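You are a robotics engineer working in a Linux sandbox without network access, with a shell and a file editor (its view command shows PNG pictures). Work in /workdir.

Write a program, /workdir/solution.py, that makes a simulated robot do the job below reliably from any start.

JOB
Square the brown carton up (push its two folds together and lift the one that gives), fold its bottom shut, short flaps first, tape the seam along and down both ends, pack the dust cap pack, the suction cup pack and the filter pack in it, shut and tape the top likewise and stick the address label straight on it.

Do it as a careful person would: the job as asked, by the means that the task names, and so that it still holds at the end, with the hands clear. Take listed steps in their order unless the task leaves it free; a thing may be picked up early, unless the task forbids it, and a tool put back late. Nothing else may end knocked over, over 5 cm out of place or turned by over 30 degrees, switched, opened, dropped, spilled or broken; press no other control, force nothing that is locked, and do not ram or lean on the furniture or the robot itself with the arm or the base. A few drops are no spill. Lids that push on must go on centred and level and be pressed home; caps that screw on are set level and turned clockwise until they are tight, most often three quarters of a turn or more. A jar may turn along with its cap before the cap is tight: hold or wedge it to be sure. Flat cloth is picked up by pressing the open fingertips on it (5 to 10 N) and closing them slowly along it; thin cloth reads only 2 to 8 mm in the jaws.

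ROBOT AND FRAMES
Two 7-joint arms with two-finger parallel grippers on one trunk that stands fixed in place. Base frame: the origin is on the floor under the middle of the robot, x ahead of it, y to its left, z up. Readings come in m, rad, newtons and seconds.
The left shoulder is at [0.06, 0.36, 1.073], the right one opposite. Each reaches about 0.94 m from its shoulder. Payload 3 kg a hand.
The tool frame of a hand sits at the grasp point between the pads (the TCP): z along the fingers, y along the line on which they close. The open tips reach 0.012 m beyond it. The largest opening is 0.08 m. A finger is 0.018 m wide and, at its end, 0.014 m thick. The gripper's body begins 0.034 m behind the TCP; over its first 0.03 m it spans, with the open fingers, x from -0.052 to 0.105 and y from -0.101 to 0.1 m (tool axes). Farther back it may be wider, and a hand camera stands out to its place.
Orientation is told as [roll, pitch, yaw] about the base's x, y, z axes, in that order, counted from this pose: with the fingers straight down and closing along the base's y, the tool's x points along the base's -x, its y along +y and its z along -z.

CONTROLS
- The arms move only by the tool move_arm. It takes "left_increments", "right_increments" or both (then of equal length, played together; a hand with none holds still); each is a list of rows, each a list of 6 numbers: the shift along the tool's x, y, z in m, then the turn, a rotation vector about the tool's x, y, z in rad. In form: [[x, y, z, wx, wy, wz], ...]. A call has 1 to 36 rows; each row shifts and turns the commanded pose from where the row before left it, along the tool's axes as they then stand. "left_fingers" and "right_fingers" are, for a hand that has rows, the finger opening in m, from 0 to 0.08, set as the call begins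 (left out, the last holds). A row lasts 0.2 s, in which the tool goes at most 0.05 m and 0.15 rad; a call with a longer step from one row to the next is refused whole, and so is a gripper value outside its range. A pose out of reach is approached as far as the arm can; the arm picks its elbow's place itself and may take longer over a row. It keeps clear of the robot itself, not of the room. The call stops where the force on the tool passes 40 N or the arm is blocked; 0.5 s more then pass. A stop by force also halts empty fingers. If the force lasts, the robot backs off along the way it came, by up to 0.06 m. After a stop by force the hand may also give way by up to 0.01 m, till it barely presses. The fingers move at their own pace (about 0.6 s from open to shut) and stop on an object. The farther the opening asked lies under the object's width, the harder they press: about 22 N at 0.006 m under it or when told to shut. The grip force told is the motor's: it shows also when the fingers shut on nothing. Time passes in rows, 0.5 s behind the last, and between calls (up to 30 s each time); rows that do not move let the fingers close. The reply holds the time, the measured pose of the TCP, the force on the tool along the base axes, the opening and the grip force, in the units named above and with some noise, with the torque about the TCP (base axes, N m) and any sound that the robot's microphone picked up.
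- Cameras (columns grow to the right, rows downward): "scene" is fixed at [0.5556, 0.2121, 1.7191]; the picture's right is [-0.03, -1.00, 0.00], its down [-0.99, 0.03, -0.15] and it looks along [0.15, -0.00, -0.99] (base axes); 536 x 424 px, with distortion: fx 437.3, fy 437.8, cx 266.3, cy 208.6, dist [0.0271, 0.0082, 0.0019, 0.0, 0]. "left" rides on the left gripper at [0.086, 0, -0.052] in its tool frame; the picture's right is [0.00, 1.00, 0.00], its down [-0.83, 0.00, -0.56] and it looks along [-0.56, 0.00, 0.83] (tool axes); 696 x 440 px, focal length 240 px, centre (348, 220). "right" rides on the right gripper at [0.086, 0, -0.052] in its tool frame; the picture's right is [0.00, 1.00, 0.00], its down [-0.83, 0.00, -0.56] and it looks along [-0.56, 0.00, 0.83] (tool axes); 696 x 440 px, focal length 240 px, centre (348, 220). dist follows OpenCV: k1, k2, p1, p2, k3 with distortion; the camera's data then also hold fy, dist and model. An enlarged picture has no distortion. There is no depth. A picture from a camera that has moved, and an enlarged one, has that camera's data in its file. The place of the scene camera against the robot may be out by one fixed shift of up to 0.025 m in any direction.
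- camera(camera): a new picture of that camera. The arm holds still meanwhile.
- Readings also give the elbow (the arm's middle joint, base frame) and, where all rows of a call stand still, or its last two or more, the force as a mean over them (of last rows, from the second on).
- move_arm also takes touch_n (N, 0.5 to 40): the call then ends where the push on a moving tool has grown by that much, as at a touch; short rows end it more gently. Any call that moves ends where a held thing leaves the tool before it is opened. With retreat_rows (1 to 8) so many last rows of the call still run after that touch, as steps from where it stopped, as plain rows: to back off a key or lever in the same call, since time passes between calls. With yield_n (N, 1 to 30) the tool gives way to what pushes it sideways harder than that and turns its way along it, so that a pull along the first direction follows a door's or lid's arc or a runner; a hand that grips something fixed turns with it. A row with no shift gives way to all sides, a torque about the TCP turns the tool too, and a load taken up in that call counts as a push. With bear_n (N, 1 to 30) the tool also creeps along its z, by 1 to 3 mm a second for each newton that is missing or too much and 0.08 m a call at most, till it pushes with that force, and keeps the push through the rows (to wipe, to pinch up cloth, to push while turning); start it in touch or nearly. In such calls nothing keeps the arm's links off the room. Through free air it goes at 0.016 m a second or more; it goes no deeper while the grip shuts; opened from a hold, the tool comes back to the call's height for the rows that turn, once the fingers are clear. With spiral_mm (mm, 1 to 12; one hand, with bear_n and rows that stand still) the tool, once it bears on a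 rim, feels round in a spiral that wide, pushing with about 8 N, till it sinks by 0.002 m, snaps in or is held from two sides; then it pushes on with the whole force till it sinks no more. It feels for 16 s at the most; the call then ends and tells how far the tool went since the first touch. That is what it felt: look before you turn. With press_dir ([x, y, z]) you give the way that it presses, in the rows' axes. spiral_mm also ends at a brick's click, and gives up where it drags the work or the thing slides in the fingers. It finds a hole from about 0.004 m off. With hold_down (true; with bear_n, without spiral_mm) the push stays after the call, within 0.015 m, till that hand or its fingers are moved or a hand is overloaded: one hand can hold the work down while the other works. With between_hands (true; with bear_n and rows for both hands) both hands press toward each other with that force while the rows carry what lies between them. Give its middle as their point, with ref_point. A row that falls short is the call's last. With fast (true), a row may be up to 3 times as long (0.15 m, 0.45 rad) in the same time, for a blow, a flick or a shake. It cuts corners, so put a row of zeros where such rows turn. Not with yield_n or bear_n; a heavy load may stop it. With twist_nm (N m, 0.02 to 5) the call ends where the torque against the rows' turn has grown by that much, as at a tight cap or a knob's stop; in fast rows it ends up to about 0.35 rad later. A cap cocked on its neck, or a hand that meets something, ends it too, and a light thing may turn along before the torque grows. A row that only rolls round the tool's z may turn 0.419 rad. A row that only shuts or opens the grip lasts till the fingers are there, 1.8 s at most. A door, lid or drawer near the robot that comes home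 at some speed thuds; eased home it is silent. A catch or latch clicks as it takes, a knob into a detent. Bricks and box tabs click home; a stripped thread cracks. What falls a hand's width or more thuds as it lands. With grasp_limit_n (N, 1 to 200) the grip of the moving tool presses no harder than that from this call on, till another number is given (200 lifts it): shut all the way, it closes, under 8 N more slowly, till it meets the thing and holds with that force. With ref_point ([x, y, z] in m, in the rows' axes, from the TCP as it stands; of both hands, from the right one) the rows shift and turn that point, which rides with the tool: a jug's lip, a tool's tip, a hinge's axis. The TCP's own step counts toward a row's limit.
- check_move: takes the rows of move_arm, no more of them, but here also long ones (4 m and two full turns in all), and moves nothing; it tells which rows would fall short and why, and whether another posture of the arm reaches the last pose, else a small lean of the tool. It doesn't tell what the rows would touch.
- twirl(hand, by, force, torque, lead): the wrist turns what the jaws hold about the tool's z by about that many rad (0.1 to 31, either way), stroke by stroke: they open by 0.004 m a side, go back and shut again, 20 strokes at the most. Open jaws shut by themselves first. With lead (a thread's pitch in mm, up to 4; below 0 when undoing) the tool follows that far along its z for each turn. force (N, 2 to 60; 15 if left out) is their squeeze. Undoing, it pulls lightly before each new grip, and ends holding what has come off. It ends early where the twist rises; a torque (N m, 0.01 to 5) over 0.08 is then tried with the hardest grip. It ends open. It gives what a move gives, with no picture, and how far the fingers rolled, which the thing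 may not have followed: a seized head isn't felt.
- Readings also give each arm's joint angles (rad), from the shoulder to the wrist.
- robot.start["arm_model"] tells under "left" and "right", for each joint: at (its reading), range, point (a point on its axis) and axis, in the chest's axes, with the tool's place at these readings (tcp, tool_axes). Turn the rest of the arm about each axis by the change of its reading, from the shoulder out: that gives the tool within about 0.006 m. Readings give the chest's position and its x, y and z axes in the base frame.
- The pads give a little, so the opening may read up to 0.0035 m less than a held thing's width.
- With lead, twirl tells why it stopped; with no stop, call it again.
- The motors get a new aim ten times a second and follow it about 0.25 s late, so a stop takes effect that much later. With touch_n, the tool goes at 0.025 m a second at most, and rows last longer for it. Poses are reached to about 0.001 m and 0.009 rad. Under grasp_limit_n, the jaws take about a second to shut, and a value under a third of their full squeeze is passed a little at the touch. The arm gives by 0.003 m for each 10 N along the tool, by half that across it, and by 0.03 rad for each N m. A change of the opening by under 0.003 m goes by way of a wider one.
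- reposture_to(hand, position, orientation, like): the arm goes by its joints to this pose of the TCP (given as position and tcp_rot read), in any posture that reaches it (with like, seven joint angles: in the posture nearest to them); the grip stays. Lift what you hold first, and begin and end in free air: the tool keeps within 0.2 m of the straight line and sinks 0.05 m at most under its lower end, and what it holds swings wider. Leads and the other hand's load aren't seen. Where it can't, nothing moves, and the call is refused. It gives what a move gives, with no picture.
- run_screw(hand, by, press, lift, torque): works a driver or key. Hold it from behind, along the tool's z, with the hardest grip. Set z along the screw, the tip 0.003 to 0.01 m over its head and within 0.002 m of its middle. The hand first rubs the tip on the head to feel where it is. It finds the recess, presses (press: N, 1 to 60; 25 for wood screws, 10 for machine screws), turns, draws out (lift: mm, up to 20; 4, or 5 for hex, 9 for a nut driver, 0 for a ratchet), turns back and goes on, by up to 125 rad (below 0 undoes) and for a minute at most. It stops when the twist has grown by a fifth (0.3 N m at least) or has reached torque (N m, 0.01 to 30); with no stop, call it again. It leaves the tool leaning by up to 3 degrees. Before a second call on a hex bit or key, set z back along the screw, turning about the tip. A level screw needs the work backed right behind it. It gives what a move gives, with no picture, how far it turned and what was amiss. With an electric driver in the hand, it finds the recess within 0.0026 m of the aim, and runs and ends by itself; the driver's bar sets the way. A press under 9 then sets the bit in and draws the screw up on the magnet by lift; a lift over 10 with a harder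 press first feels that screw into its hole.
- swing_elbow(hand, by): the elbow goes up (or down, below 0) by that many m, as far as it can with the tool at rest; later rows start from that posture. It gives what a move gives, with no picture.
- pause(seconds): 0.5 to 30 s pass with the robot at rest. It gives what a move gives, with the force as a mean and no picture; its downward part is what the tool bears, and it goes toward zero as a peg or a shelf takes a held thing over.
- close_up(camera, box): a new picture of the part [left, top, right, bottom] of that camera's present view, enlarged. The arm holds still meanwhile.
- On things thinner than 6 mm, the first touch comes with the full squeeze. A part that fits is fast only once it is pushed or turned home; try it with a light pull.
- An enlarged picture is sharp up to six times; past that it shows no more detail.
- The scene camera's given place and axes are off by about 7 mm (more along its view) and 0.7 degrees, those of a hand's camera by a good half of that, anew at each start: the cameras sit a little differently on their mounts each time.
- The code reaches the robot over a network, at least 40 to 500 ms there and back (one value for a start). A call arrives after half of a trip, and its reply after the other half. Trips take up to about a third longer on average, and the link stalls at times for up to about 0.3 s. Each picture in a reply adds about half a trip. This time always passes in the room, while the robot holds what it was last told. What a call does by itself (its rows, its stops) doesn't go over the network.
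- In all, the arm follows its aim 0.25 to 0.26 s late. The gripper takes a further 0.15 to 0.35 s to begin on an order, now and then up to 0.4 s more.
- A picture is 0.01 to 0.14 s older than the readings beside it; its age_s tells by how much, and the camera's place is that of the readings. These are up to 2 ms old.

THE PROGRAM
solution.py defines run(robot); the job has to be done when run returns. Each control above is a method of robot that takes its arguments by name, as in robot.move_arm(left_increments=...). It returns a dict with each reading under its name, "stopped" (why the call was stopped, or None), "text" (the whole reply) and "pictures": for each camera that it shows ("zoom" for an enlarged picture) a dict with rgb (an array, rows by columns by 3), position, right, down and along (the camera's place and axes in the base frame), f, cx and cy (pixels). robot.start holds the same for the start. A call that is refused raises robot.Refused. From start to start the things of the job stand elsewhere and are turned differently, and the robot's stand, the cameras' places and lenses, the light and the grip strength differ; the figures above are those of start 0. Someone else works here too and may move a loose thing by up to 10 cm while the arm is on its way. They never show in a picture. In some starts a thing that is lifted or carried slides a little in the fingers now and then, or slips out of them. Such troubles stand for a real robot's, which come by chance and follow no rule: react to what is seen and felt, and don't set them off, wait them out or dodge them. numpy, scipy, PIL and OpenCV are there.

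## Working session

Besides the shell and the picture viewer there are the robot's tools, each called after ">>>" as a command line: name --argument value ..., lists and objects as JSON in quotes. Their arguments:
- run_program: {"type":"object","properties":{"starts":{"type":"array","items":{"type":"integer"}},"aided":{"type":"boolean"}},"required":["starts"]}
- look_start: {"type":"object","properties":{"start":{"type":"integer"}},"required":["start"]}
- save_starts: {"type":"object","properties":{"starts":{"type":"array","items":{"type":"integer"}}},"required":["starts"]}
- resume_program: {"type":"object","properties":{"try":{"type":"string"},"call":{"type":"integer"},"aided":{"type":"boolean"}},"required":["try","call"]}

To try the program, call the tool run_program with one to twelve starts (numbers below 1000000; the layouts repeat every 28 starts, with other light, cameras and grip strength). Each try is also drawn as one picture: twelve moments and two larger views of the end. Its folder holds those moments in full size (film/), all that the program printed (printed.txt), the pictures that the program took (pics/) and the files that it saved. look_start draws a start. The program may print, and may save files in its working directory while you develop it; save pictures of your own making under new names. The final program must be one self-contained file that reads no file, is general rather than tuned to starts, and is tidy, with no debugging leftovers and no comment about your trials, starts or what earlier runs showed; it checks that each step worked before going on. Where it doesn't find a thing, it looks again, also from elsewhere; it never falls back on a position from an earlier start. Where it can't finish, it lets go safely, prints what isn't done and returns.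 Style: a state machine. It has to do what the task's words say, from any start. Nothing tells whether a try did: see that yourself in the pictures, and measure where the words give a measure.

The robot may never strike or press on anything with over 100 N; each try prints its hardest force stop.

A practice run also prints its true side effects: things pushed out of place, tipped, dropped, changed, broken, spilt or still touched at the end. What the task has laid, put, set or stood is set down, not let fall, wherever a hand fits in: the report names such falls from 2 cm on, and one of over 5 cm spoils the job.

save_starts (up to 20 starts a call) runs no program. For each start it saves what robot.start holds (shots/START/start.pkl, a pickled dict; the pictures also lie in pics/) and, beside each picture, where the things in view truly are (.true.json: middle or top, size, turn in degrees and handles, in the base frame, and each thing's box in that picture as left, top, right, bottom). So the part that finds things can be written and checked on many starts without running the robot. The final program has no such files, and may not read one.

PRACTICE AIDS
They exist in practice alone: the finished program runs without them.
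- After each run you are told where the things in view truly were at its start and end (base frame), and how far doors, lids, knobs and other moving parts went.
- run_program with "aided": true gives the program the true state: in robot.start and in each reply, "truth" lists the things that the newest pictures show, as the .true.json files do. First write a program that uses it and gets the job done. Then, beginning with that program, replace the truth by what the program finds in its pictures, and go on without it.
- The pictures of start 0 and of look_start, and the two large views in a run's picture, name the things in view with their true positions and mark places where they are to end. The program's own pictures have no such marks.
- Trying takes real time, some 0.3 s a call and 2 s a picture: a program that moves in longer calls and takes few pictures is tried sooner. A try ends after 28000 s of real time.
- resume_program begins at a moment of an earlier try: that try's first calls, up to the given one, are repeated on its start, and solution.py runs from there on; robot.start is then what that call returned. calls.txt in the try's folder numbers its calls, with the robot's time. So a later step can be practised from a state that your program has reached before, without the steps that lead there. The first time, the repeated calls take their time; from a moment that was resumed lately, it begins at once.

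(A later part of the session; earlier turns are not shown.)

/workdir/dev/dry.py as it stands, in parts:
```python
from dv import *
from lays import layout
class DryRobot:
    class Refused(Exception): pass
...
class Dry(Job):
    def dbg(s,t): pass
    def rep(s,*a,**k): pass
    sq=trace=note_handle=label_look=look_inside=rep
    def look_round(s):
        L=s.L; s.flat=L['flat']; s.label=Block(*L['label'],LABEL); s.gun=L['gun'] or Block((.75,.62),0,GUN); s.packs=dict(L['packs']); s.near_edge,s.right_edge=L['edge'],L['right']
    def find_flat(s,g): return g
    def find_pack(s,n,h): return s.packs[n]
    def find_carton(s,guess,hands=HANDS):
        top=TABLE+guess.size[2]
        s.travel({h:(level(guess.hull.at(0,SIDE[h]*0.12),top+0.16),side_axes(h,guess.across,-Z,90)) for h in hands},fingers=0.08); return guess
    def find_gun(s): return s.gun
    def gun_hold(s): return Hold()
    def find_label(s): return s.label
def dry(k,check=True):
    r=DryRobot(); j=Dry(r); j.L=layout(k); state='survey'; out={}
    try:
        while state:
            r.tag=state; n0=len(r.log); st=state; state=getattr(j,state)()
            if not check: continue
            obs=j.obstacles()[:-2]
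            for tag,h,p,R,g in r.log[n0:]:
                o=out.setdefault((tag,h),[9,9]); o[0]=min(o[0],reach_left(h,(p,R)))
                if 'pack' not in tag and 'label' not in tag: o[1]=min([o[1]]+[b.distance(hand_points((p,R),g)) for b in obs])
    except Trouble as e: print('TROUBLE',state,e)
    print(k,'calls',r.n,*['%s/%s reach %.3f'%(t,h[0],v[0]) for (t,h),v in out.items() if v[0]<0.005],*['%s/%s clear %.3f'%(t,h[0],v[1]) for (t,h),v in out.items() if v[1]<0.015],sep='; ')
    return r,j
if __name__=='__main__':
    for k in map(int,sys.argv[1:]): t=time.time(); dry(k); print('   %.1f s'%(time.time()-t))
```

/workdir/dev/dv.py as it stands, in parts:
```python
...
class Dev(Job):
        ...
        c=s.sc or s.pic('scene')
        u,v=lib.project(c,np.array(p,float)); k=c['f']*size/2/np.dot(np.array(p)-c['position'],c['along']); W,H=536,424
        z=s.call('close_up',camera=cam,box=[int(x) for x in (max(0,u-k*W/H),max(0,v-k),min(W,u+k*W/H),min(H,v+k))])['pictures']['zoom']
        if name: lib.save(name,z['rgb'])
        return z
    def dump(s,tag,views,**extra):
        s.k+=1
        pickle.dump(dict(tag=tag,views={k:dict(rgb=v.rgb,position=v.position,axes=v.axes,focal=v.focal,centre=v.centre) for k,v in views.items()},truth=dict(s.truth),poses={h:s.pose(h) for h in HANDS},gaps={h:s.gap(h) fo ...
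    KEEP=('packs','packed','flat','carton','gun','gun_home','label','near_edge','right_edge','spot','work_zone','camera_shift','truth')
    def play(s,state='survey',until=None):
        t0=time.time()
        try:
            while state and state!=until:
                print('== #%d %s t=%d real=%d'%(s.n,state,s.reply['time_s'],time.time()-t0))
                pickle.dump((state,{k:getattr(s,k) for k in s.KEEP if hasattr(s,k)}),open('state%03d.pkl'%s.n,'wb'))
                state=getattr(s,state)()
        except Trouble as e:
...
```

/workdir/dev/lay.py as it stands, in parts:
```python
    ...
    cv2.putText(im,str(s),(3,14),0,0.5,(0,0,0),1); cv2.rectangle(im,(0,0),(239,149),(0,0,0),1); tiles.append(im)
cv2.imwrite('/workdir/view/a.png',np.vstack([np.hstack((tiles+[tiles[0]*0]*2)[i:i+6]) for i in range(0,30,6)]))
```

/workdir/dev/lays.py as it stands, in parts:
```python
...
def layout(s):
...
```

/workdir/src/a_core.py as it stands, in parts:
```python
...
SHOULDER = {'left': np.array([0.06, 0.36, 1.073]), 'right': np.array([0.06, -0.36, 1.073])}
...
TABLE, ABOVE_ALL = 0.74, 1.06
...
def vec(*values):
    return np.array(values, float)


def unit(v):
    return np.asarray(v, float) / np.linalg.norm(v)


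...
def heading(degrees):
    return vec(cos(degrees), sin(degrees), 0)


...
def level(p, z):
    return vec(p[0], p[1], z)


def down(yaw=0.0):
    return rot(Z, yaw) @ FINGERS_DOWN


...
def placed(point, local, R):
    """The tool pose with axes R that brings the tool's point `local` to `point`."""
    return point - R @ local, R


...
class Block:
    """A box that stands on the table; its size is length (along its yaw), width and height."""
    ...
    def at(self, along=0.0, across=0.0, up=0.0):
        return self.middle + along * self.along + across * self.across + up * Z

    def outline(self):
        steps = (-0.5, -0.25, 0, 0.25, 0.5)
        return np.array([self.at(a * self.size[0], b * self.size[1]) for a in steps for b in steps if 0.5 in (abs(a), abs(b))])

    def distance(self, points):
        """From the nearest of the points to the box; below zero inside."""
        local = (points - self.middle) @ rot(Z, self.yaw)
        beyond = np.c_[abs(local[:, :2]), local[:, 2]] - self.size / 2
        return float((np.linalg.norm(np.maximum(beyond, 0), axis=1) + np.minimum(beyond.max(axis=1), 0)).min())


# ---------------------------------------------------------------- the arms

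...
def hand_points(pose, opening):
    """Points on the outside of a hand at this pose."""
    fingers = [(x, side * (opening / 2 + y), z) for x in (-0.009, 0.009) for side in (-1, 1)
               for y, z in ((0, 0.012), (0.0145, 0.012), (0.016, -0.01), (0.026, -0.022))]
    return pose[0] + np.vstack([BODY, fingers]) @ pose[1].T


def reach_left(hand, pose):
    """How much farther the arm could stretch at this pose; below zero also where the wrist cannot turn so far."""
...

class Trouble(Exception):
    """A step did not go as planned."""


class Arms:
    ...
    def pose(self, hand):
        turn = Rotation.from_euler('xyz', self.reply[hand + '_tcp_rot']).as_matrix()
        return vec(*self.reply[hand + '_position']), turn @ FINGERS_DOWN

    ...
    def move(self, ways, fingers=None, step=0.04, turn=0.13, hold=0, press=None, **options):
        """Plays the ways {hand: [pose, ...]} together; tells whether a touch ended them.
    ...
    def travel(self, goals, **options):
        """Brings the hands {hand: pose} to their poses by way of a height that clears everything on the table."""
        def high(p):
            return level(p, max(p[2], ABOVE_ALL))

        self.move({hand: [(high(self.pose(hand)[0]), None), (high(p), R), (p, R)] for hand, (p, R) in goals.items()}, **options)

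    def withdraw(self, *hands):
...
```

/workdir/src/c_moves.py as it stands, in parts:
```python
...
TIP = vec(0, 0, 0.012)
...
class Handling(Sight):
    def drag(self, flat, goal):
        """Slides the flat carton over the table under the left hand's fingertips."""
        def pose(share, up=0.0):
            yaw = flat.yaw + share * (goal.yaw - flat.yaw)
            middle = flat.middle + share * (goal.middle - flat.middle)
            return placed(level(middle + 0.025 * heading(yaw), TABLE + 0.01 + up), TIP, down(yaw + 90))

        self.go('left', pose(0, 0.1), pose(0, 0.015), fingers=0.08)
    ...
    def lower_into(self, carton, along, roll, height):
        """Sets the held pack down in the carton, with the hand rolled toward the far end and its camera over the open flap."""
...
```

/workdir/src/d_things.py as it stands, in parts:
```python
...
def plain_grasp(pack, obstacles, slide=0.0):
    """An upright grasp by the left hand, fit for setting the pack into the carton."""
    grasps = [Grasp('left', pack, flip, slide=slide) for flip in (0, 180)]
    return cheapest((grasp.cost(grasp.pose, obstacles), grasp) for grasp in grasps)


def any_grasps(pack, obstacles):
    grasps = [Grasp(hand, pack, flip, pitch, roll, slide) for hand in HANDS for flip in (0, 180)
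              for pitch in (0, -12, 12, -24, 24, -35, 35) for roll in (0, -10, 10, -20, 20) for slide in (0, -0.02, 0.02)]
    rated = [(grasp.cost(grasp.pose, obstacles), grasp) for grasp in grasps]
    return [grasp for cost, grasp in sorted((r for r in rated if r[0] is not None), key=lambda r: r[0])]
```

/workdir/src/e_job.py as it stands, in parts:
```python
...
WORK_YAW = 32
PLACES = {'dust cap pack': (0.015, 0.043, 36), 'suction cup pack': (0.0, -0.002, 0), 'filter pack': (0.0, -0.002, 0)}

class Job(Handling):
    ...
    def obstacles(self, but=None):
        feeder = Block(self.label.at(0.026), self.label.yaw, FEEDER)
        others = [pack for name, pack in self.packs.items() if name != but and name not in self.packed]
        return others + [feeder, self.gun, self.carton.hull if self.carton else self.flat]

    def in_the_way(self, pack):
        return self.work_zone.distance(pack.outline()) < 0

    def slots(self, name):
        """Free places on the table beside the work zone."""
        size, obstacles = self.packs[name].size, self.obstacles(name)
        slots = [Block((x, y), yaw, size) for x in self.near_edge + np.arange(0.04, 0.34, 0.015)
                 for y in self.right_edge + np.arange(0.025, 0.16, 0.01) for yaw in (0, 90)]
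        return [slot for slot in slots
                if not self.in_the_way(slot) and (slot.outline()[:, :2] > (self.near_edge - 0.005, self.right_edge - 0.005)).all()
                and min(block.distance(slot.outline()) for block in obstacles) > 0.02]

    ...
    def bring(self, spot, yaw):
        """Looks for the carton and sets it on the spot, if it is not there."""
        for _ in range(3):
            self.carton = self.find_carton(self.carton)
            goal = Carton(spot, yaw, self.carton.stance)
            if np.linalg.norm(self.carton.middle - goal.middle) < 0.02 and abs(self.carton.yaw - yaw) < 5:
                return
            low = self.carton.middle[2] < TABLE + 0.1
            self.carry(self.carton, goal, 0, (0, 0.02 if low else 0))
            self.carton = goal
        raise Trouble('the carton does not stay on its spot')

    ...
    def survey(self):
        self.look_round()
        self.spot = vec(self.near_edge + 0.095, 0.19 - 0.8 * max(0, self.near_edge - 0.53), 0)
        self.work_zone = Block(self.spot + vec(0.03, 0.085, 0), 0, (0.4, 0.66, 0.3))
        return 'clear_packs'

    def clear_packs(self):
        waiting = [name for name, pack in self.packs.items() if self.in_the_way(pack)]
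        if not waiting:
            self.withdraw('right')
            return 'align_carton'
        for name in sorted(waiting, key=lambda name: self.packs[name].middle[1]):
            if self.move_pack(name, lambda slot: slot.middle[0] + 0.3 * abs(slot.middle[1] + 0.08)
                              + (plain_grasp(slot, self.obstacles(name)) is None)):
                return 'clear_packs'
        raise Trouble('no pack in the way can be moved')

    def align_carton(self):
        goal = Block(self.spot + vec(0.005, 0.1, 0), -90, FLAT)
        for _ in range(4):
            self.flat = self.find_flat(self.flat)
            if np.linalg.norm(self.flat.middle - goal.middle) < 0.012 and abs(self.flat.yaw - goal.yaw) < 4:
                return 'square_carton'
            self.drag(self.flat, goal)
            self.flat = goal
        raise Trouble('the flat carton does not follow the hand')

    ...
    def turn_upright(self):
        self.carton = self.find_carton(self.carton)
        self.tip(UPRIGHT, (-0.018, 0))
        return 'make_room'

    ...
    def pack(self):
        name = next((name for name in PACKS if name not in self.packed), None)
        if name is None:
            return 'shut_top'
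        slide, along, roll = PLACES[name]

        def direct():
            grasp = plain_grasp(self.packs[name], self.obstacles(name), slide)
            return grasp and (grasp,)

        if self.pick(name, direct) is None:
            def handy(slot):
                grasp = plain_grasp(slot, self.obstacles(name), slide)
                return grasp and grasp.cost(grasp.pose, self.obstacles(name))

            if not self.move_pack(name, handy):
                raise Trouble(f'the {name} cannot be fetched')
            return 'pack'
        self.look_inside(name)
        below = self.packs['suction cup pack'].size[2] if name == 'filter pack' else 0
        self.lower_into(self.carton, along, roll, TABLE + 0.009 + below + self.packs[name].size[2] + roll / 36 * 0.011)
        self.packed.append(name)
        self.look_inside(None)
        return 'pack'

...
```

```bash
cd /workdir/dev; cat > k4.py <<'E'
from dry import *
import warnings; warnings.simplefilter('ignore')
def bare(k):
    r=DryRobot(); j=Dry(r); j.L=layout(k); j.survey(); j.packs={n:Block((.6,-.1),0,PACKS[n]) for n in PACKS}; state='align_carton'; j.flat=Block(j.spot+vec(.005,.1,0),-90,FLAT)
    while state:
        r.tag=state
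        if state=='pack':
            for n,(sl,al,ro) in PLACES.items(): j.lower_into(j.carton,al,ro,.79)
            state='shut_top'; continue
        state=getattr(j,state)()
    return r,j
if __name__=='__main__':
  S=1000; im=np.full((560,1100,3),255,np.uint8); px=lambda p:(int((0.8-p[1])*S),int((1.0-p[0])*S))
  r,j=bare(10)
  for lim,col in ((0.825,(200,230,200)),(0.79,(120,120,255))):
    for tag,h,p,R,g in r.log:
        if 'label' in tag: continue
        P=hand_points((p,R),g)
        for q in P[P[:,2]<lim]: cv2.circle(im,px(q),4,col,-1)
  for x in np.arange(0.5,1.01,0.1): cv2.line(im,px((x,0.8)),px((x,-0.3)),(180,180,180),1); cv2.putText(im,'%.1f'%x,px((x,0.8)),0,.4,(0,0,0))
  for y in np.arange(-0.2,0.71,0.1): cv2.line(im,px((0.45,y)),px((1.05,y)),(180,180,180),1); cv2.putText(im,'%.1f'%y,px((0.46,y)),0,.4,(0,0,0))
  for b in (j.carton,j.flat): cv2.polylines(im,[np.array([px(b.at(u*b.size[0]/2,v*b.size[1]/2)) for u,v in((1,1),(1,-1),(-1,-1),(-1,1))])],True,(0,0,0),1)
  cv2.imwrite('/workdir/view/a.png',im)
  out={}
  for tag,h,p,R,g in r.log:
    P=hand_points((p,R),g); P=P[P[:,2]<.79]
    if len(P): out[tag,h]=min(out.get((tag,h),9),P[:,1].min())
  print({k:round(v,3) for k,v in out.items() if v<.1})
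  for k in (10,5):
    r,j=bare(k); last=None
    for tag,h,p,R,g in r.log:
        v=reach_left(h,(p,R))
        if -1<v<0.003 and (last is None or np.linalg.norm(p-last)>.04): print(k,tag,h,p,R[:,2].round(2),round(v,3)); last=p
E
python3 k4.py
```

```text
{('square_carton', 'right'): np.float64(-0.017), ('upend_carton', 'right'): np.float64(0.007), ('turn_on_end', 'right'): np.float64(0.039), ('turn_upright', 'right'): np.float64(-0.043), ('make_room', 'right'): np.float64(-0.046), ('stick_label', 'right'): np.float64(-0.008)}
10 shut_bottom right [0.691 0.084 1.122] [-0.09  0.22 -0.97] -0.004
10 turn_on_end right [0.689 0.088 1.074] [ 0.  0. -1.] -0.001
5 shut_bottom right [0.748 0.032 1.06 ] [-0.3   0.69 -0.66] 0.002
5 shut_bottom right [0.743 0.041 1.11 ] [-0.14  0.33 -0.93] -0.02
5 shut_bottom left [0.829 0.246 1.06 ] [ 0.  0. -1.] -0.002
5 shut_bottom right [0.739 0.048 1.116] [ 0. -0. -1.] -0.033
5 shut_bottom right [0.739 0.048 1.053] [ 0. -0. -1.] -0.014
5 turn_on_end right [0.754 0.024 1.015] [-0.3   0.59 -0.75] -0.006
5 turn_on_end right [0.752 0.027 0.971] [-0.33  0.67 -0.66] 0.002
5 make_room right [0.748 0.032 1.06 ] [-0.3   0.69 -0.66] 0.002
5 make_room right [0.72  0.056 1.032] [ 0. -0. -1.] 0.002
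5 make_room right [0.731 0.051 1.072] [-0. -0. -1.] -0.015
5 shut_top right [0.739 0.048 1.012] [ 0. -0. -1.] -0.005
5 stick_label right [0.735 0.047 1.06 ] [-0.01  0.08 -1.  ] -0.005
5 stick_label right [0.739 0.048 1.001] [ 0.  0. -1.] -0.002
5 stick_label right [0.739 0.048 1.06 ] [ 0. -0. -1.] -0.016
5 stick_label right [0.739 0.048 1.001] [ 0. -0. -1.] -0.002
5 finish right [0.739 0.048 1.06 ] [ 0. -0. -1.] -0.016
```

View /workdir/view/a.png

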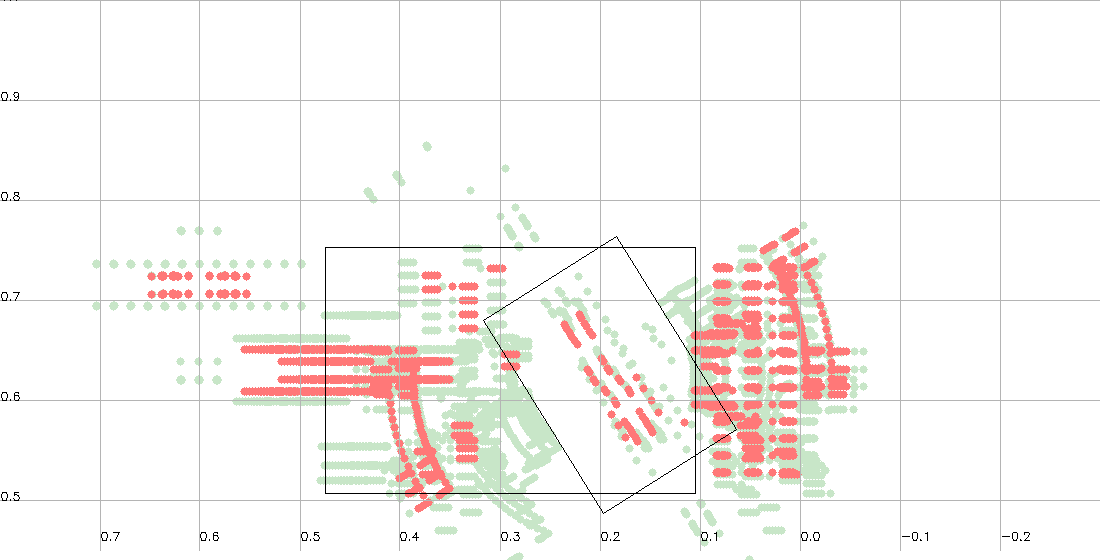

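```bash
cd /workdir; python3 - <<'E'
def sub(p,*pairs):
    s=open(p).read()
    for a,b in pairs:
        assert a in s,(p,a)
        s=s.replace(a,b)
    open(p,'w').write(s)
sub('src/a_core.py',('''class Trouble(Exception):''','''def within_reach(hand, p, R):
    """The pose, drawn toward the shoulder as far as the arm's length asks."""
    while -1 < reach_left(hand, (p, R)) < 0.012:
        p = p + 0.005 * unit(level(SHOULDER[hand] - p, 0))
    return p, R


class Trouble(Exception):'''),
('''        def high(p):
            return level(p, max(p[2], ABOVE_ALL))

        self.move({hand: [(high(self.pose(hand)[0]), None), (high(p), R), (p, R)] for hand, (p, R) in goals.items()}, **options)
''','''        def high(hand, p, R):
            return within_reach(hand, level(p, max(p[2], ABOVE_ALL)), R)

        self.move({hand: [high(hand, *self.pose(hand)), high(hand, *goal), within_reach(hand, *goal)]
                   for hand, goal in goals.items()}, **options)
'''))
sub('src/e_job.py',('''        return self.work_zone.distance(pack.outline()) < 0
''','''        zones = [Block(self.spot + vec(0.02, 0.09, 0), 0, (0.3, 0.63, 0.3))]
        if not self.carton:
            zones += [between(self.flat, self.flat_spot, share) for share in (0.2, 0.4, 0.6, 0.8)]
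        return min(zone.distance(level_all(pack.outline(), zone.middle[2])) for zone in zones) < 0.003
'''),
("np.arange(0.025, 0.16, 0.01)","np.arange(0.025, 0.22, 0.01)"),
("if not self.in_the_way(slot) and (slot","if (slot"),
('''lambda slot: slot.middle[0] + 0.3 * abs(slot.middle[1] + 0.08)
                              + (plain_grasp(slot, self.obstacles(name)) is None)):''','''lambda slot: None if self.in_the_way(slot) else slot.middle[0] - 0.5 * slot.middle[1]
                              + (plain_grasp(slot, self.obstacles(name)) is None)):'''),
("        self.work_zone = Block(self.spot + vec(0.03, 0.085, 0), 0, (0.4, 0.66, 0.3))\n","        self.flat_spot = Block(self.spot + vec(0.005, 0.1, 0), -90, FLAT)\n"),
("        goal = Block(self.spot + vec(0.005, 0.1, 0), -90, FLAT)\n","        goal = self.flat_spot\n"),
("(0, 0.02 if low else 0)","(-0.03, 0.038 if low else 0)"),("(-0.018, 0))","(-0.036, 0))"))
sub('src/a_core.py',('''# ---------------------------------------------------------------- the arms''','''def between(first, last, share):
    return Block(first.middle + share * (last.middle - first.middle), first.yaw + share * (last.yaw - first.yaw), first.size)


def level_all(points, z):
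    return np.c_[points[:, :2], np.full(len(points), z)]


# ---------------------------------------------------------------- the arms'''))
sub('src/c_moves.py',('''            yaw = flat.yaw + share * (goal.yaw - flat.yaw)
            middle = flat.middle + share * (goal.middle - flat.middle)
            return placed(level(middle + 0.025 * heading(yaw), TABLE + 0.01 + up), TIP, down(yaw + 90))
''','''            now = between(flat, goal, share)
            return placed(now.at(0.025, 0, 0.0045 + up), TIP, down(now.yaw + 90))
'''))
sub('dev/dv.py',("'work_zone'","'flat_spot'"))
sub('dev/dry.py',("from lays import layout","from lays import layout\nimport warnings; warnings.simplefilter('ignore')"),("if v[0]<0.005]","if -1<v[0]<0.0]"),("; print('   %.1f s'%(time.time()-t))",""),
("    sq=trace","    def drag(s,f,g):\n        d=min(b.distance(between(f,g,k).outline()) for k in np.linspace(0.1,1,10) for b in s.obstacles()[-3:-1])\n        if d<.005: print('drag clear',round(d,3))\n        super().drag(f,g)\n    sq=trace"))
E
cat > dev/ed.py <<'E'
def sub(p,*pairs):
    p='/workdir/'+p; s=open(p).read()
    for a,b in pairs:
        assert a in s,(p,a)
        s=s.replace(a,b)
    open(p,'w').write(s)
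E
cd dev; (python3 dry.py $(seq 0 13) > /tmp/a.txt &  python3 dry.py $(seq 14 27) > /tmp/b.txt; wait); cat /tmp/a.txt /tmp/b.txt | sed 's/ pack//; s/^move //' | awk '/calls/{print buf $0; buf=""; next}{buf=buf $0 " | "}' | sed 's/  */ /g; s/ 0\.7[56][0-9]* *\]/]/g; s/dust cap/D/g; s/suction cup/S/g; s/filter/F/g'
```

```text
D left 0 0 0 [ 0.57 -0.165] 0 | TROUBLE the S pack cannot be fetched | 0; calls; 180
S right 0 0 0 [ 0.57 -0.065] 0 | D left 0 0 0 [ 0.69 -0.065] 0 | 1; calls; 301
S left 0 0 0 [ 0.57 -0.065] 0 | D right 0 0 0 [ 0.57 -0.175] 0 | 2; calls; 301
F left 0 0 0 [ 0.585 -0.065] 0 | S left 0 10 0 [ 0.57 -0.155] 0 | D left 0 0 0 [ 0.705 -0.065] 0 | 3; calls; 311
S right 0 0 0 [ 0.81 -0.135] 90 | S right 0 0 0 [ 0.57 -0.175] 0 | F right 0 0 0 [ 0.57 -0.155] 90 | 4; calls; 311
F right 12 0 0 [ 0.635 -0.105] 0 | D right 0 0 0 [ 0.755 -0.105] 0 | D right 0 0 0 [ 0.74 -0.055] 90 | TROUBLE the S pack cannot be fetched | 5; calls; 200; shut_bottom/l reach -0.002
F left 0 0 0 [ 0.585 -0.065] 0 | D right 0 0 0 [ 0.57 -0.175] 0 | TROUBLE the S pack cannot be fetched | 6; calls; 190
D right -12 -10 0 [ 0.84 -0.175] 0 | drag clear 0.001 | D right -12 0 0 [ 0.675 -0.025] 0 | F right 0 0 0 [ 0.57 -0.155] 90 | 7; calls; 319
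F left 0 0 0 [ 0.635 -0.105] 0 | D right 0 0 0 [ 0.755 -0.105] 0 | TROUBLE clear_packs no in the way can be moved | 8; calls; 20
D left 0 0 -0.02 [ 0.57 -0.065] 0 | S left 0 0 0 [ 0.57 -0.155] 0 | F right 0 0 0 [ 0.57 -0.155] 90 | 9; calls; 311; turn_upright/r clear 0.013; make_room/r clear 0.012
D right 0 0 0.02 [ 0.78 -0.175] 0 | D right 0 0 0.02 [ 0.57 -0.055] 0 | S right -12 0 0 [ 0.57 -0.075] 90 | 10; calls; 311
S left 0 0 0 [ 0.69 -0.065] 0 | D right 0 0 0 [ 0.57 -0.045] 0 | 11; calls; 301
F left 0 0 0 [ 0.585 -0.065] 0 | S left -12 0 0 [ 0.57 -0.155] 0 | D right 0 0 0 [ 0.69 -0.005] 0 | 12; calls; 311
D left 0 0 0 [ 0.57 -0.065] 0 | S left 0 10 0 [ 0.57 -0.155] 0 | 13; calls; 301; turn_upright/r clear 0.013; make_room/r clear 0.012
TROUBLE clear_packs no in the way can be moved | 14; calls; 0
F left 0 0 0 [ 0.57 -0.085] 90 | D left 0 0 0 [ 0.66 -0.065] 0 | S left -12 0 0 [ 0.615 -0.175] 0 | 15; calls; 311; turn_upright/r clear 0.011
D left 0 0 0 [ 0.57 -0.065] 0 | S right -12 0 0.02 [ 0.57 -0.065] 0 | 16; calls; 301; turn_upright/r clear 0.013; make_room/r clear 0.012
D left 0 0 0 [ 0.57 -0.065] 0 | S left 0 0 0 [ 0.57 -0.155] 0 | F right 0 0 0 [ 0.57 -0.155] 90 | 17; calls; 311; turn_upright/r clear 0.013; make_room/r clear 0.012
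D left 0 0 0 [ 0.57 -0.065] 0 | TROUBLE clear_packs no in the way can be moved | 18; calls; 10
D right 0 0 0 [ 0.72 -0.135] 0 | TROUBLE clear_packs no in the way can be moved | 19; calls; 10
F left 0 0 0 [ 0.57 -0.145] 90 | D right 0 0 0 [ 0.765 -0.175] 0 | D right 0 0 0 [ 0.675 -0.015] 0 | 20; calls; 311
D left 0 0 0.02 [ 0.57 -0.065] 0 | S right -24 0 0.02 [ 0.675 -0.065] 0 | F right 0 0 0 [ 0.57 -0.155] 90 | 21; calls; 311; turn_upright/r clear 0.013; make_room/r clear 0.012
D left 0 0 0 [ 0.57 -0.065] 0 | S right 0 -10 0.02 [ 0.57 -0.175] 0 | F right 12 0 -0.02 [ 0.585 -0.175] 0 | 22; calls; 313; turn_upright/r clear 0.013; make_room/r clear 0.012
D left 0 0 0 [ 0.57 -0.065] 0 | TROUBLE the S pack cannot be fetched | 23; calls; 180; turn_upright/r clear 0.013; make_room/r clear 0.012
D right 0 0 0 [ 0.735 -0.175] 0 | D right 0 0 0 [ 0.69 -0.005] 0 | TROUBLE the F pack cannot be fetched | 24; calls; 202
F left 12 0 0 [ 0.675 -0.065] 0 | TROUBLE the S pack cannot be fetched | 25; calls; 180
D left 0 0 0 [ 0.57 -0.065] 0 | S right 0 0 0 [ 0.57 -0.175] 0 | F right 0 0 0 [ 0.57 -0.155] 90 | 26; calls; 311; turn_upright/r clear 0.013; make_room/r clear 0.012
S left 0 0 0 [ 0.57 -0.075] 0 | D left 0 0 0 [ 0.57 -0.165] 0 | F right 0 0 0 [ 0.57 -0.155] 90 | 27; calls; 311
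```

```bash
cd /workdir/dev; cat > k5.py <<'E'
from dry import *
import io, contextlib
ims=[]
for k in map(int,sys.argv[1:]):
    with contextlib.redirect_stdout(io.StringIO()) as o: r,j=dry(k,False)
    S=600; im=np.full((330,420,3),255,np.uint8); px=lambda p:(int((0.48-p[1])*S),int((1.03-p[0])*S))
    def draw(b,col): cv2.polylines(im,[np.array([px(b.at(u*b.size[0]/2,v*b.size[1]/2)) for u,v in((1,1),(1,-1),(-1,-1),(-1,1))])],True,col,1)
    for b in j.obstacles()[-3:]: draw(b,(0,0,0))
    for (n,b),col in zip(j.packs.items(),((0,0,255),(0,140,255),(255,0,0))):
        if n not in j.packed:
            draw(b,col); G=any_grasps(b,j.obstacles(n)); print(k,n,'way',j.in_the_way(b),'grasps',len(G),[(g.hand[0],g.flip,g.pitch,g.roll,g.slide) for g in G[:3]],'slots',len(j.slots(n)),sum(not j.in_the_way(s) for s in j.slots(n)))
    cv2.line(im,px((j.near_edge,.5)),px((j.near_edge,j.right_edge)),(99,99,99)); cv2.line(im,px((1,j.right_edge)),px((j.near_edge,j.right_edge)),(99,99,99)); cv2.putText(im,str(k),(5,15),0,.6,0); ims.append(im)
while len(ims)%3: ims.append(ims[0]*0+255)
cv2.imwrite('/workdir/view/a.png',np.vstack([np.hstack(ims[i:i+3]) for i in range(0,len(ims),3)]))
E
python3 k5.py 0 5 8 14 18 19 23 24 25
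```

```text
0 suction cup pack way False grasps 0 [] slots 285 191
0 filter pack way False grasps 100 [('l', 0, 0, 0, 0), ('l', 180, 0, 0, 0), ('r', 0, 0, 0, 0)] slots 543 330
5 suction cup pack way False grasps 0 [] slots 280 58
5 filter pack way False grasps 96 [('l', 0, 0, 0, 0), ('l', 180, 0, 0, 0), ('r', 0, 0, 0, 0)] slots 395 76
8 dust cap pack way False grasps 88 [('r', 0, 0, 0, 0), ('r', 180, 0, 0, 0), ('r', 0, -12, 0, 0)] slots 343 66
8 suction cup pack way True grasps 24 [('l', 180, 0, 0, 0.02), ('l', 180, -24, 0, 0), ('l', 180, -12, 0, 0.02)] slots 351 50
8 filter pack way False grasps 89 [('l', 0, 0, 0, 0), ('l', 180, 0, 0, 0), ('r', 0, 0, 0, 0)] slots 243 44
14 dust cap pack way False grasps 110 [('l', 180, 0, 0, 0), ('r', 0, 0, 0, 0), ('l', 180, -12, 0, 0)] slots 214 143
14 suction cup pack way True grasps 132 [('l', 0, 0, 0, 0), ('l', 180, 0, 0, 0), ('r', 180, 0, 0, 0)] slots 115 16
14 filter pack way False grasps 18 [('r', 180, -12, 0, 0), ('r', 180, 0, 0, 0.02), ('r', 0, 24, 0, 0)] slots 199 152
18 dust cap pack way False grasps 250 [('l', 0, 0, 0, 0), ('l', 180, 0, 0, 0), ('r', 0, 0, 0, 0)] slots 314 169
18 suction cup pack way True grasps 0 [] slots 184 73
18 filter pack way False grasps 4 [('l', 0, -35, 0, 0.02), ('l', 180, 35, 0, -0.02), ('r', 0, -35, 0, 0.02)] slots 291 239
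19 dust cap pack way False grasps 107 [('r', 0, 0, 0, 0), ('r', 180, 0, 0, 0), ('r', 0, -12, 0, 0)] slots 149 80
19 suction cup pack way False grasps 26 [('l', 0, 0, 0, -0.02), ('r', 180, 0, 0, 0.02), ('l', 0, 0, 0, 0)] slots 244 115
19 filter pack way True grasps 0 [] slots 172 24
23 suction cup pack way False grasps 0 [] slots 378 198
23 filter pack way False grasps 9 [('r', 0, 0, 0, 0), ('r', 0, 0, 0, -0.02), ('r', 0, 0, 0, 0.02)] slots 445 270
24 filter pack way False grasps 0 [] slots 595 366
25 suction cup pack way False grasps 0 [] slots 207 169
25 filter pack way False grasps 89 [('l', 0, 0, 0, 0), ('l', 180, 0, 0, 0), ('r', 0, 0, 0, 0)] slots 563 334
```

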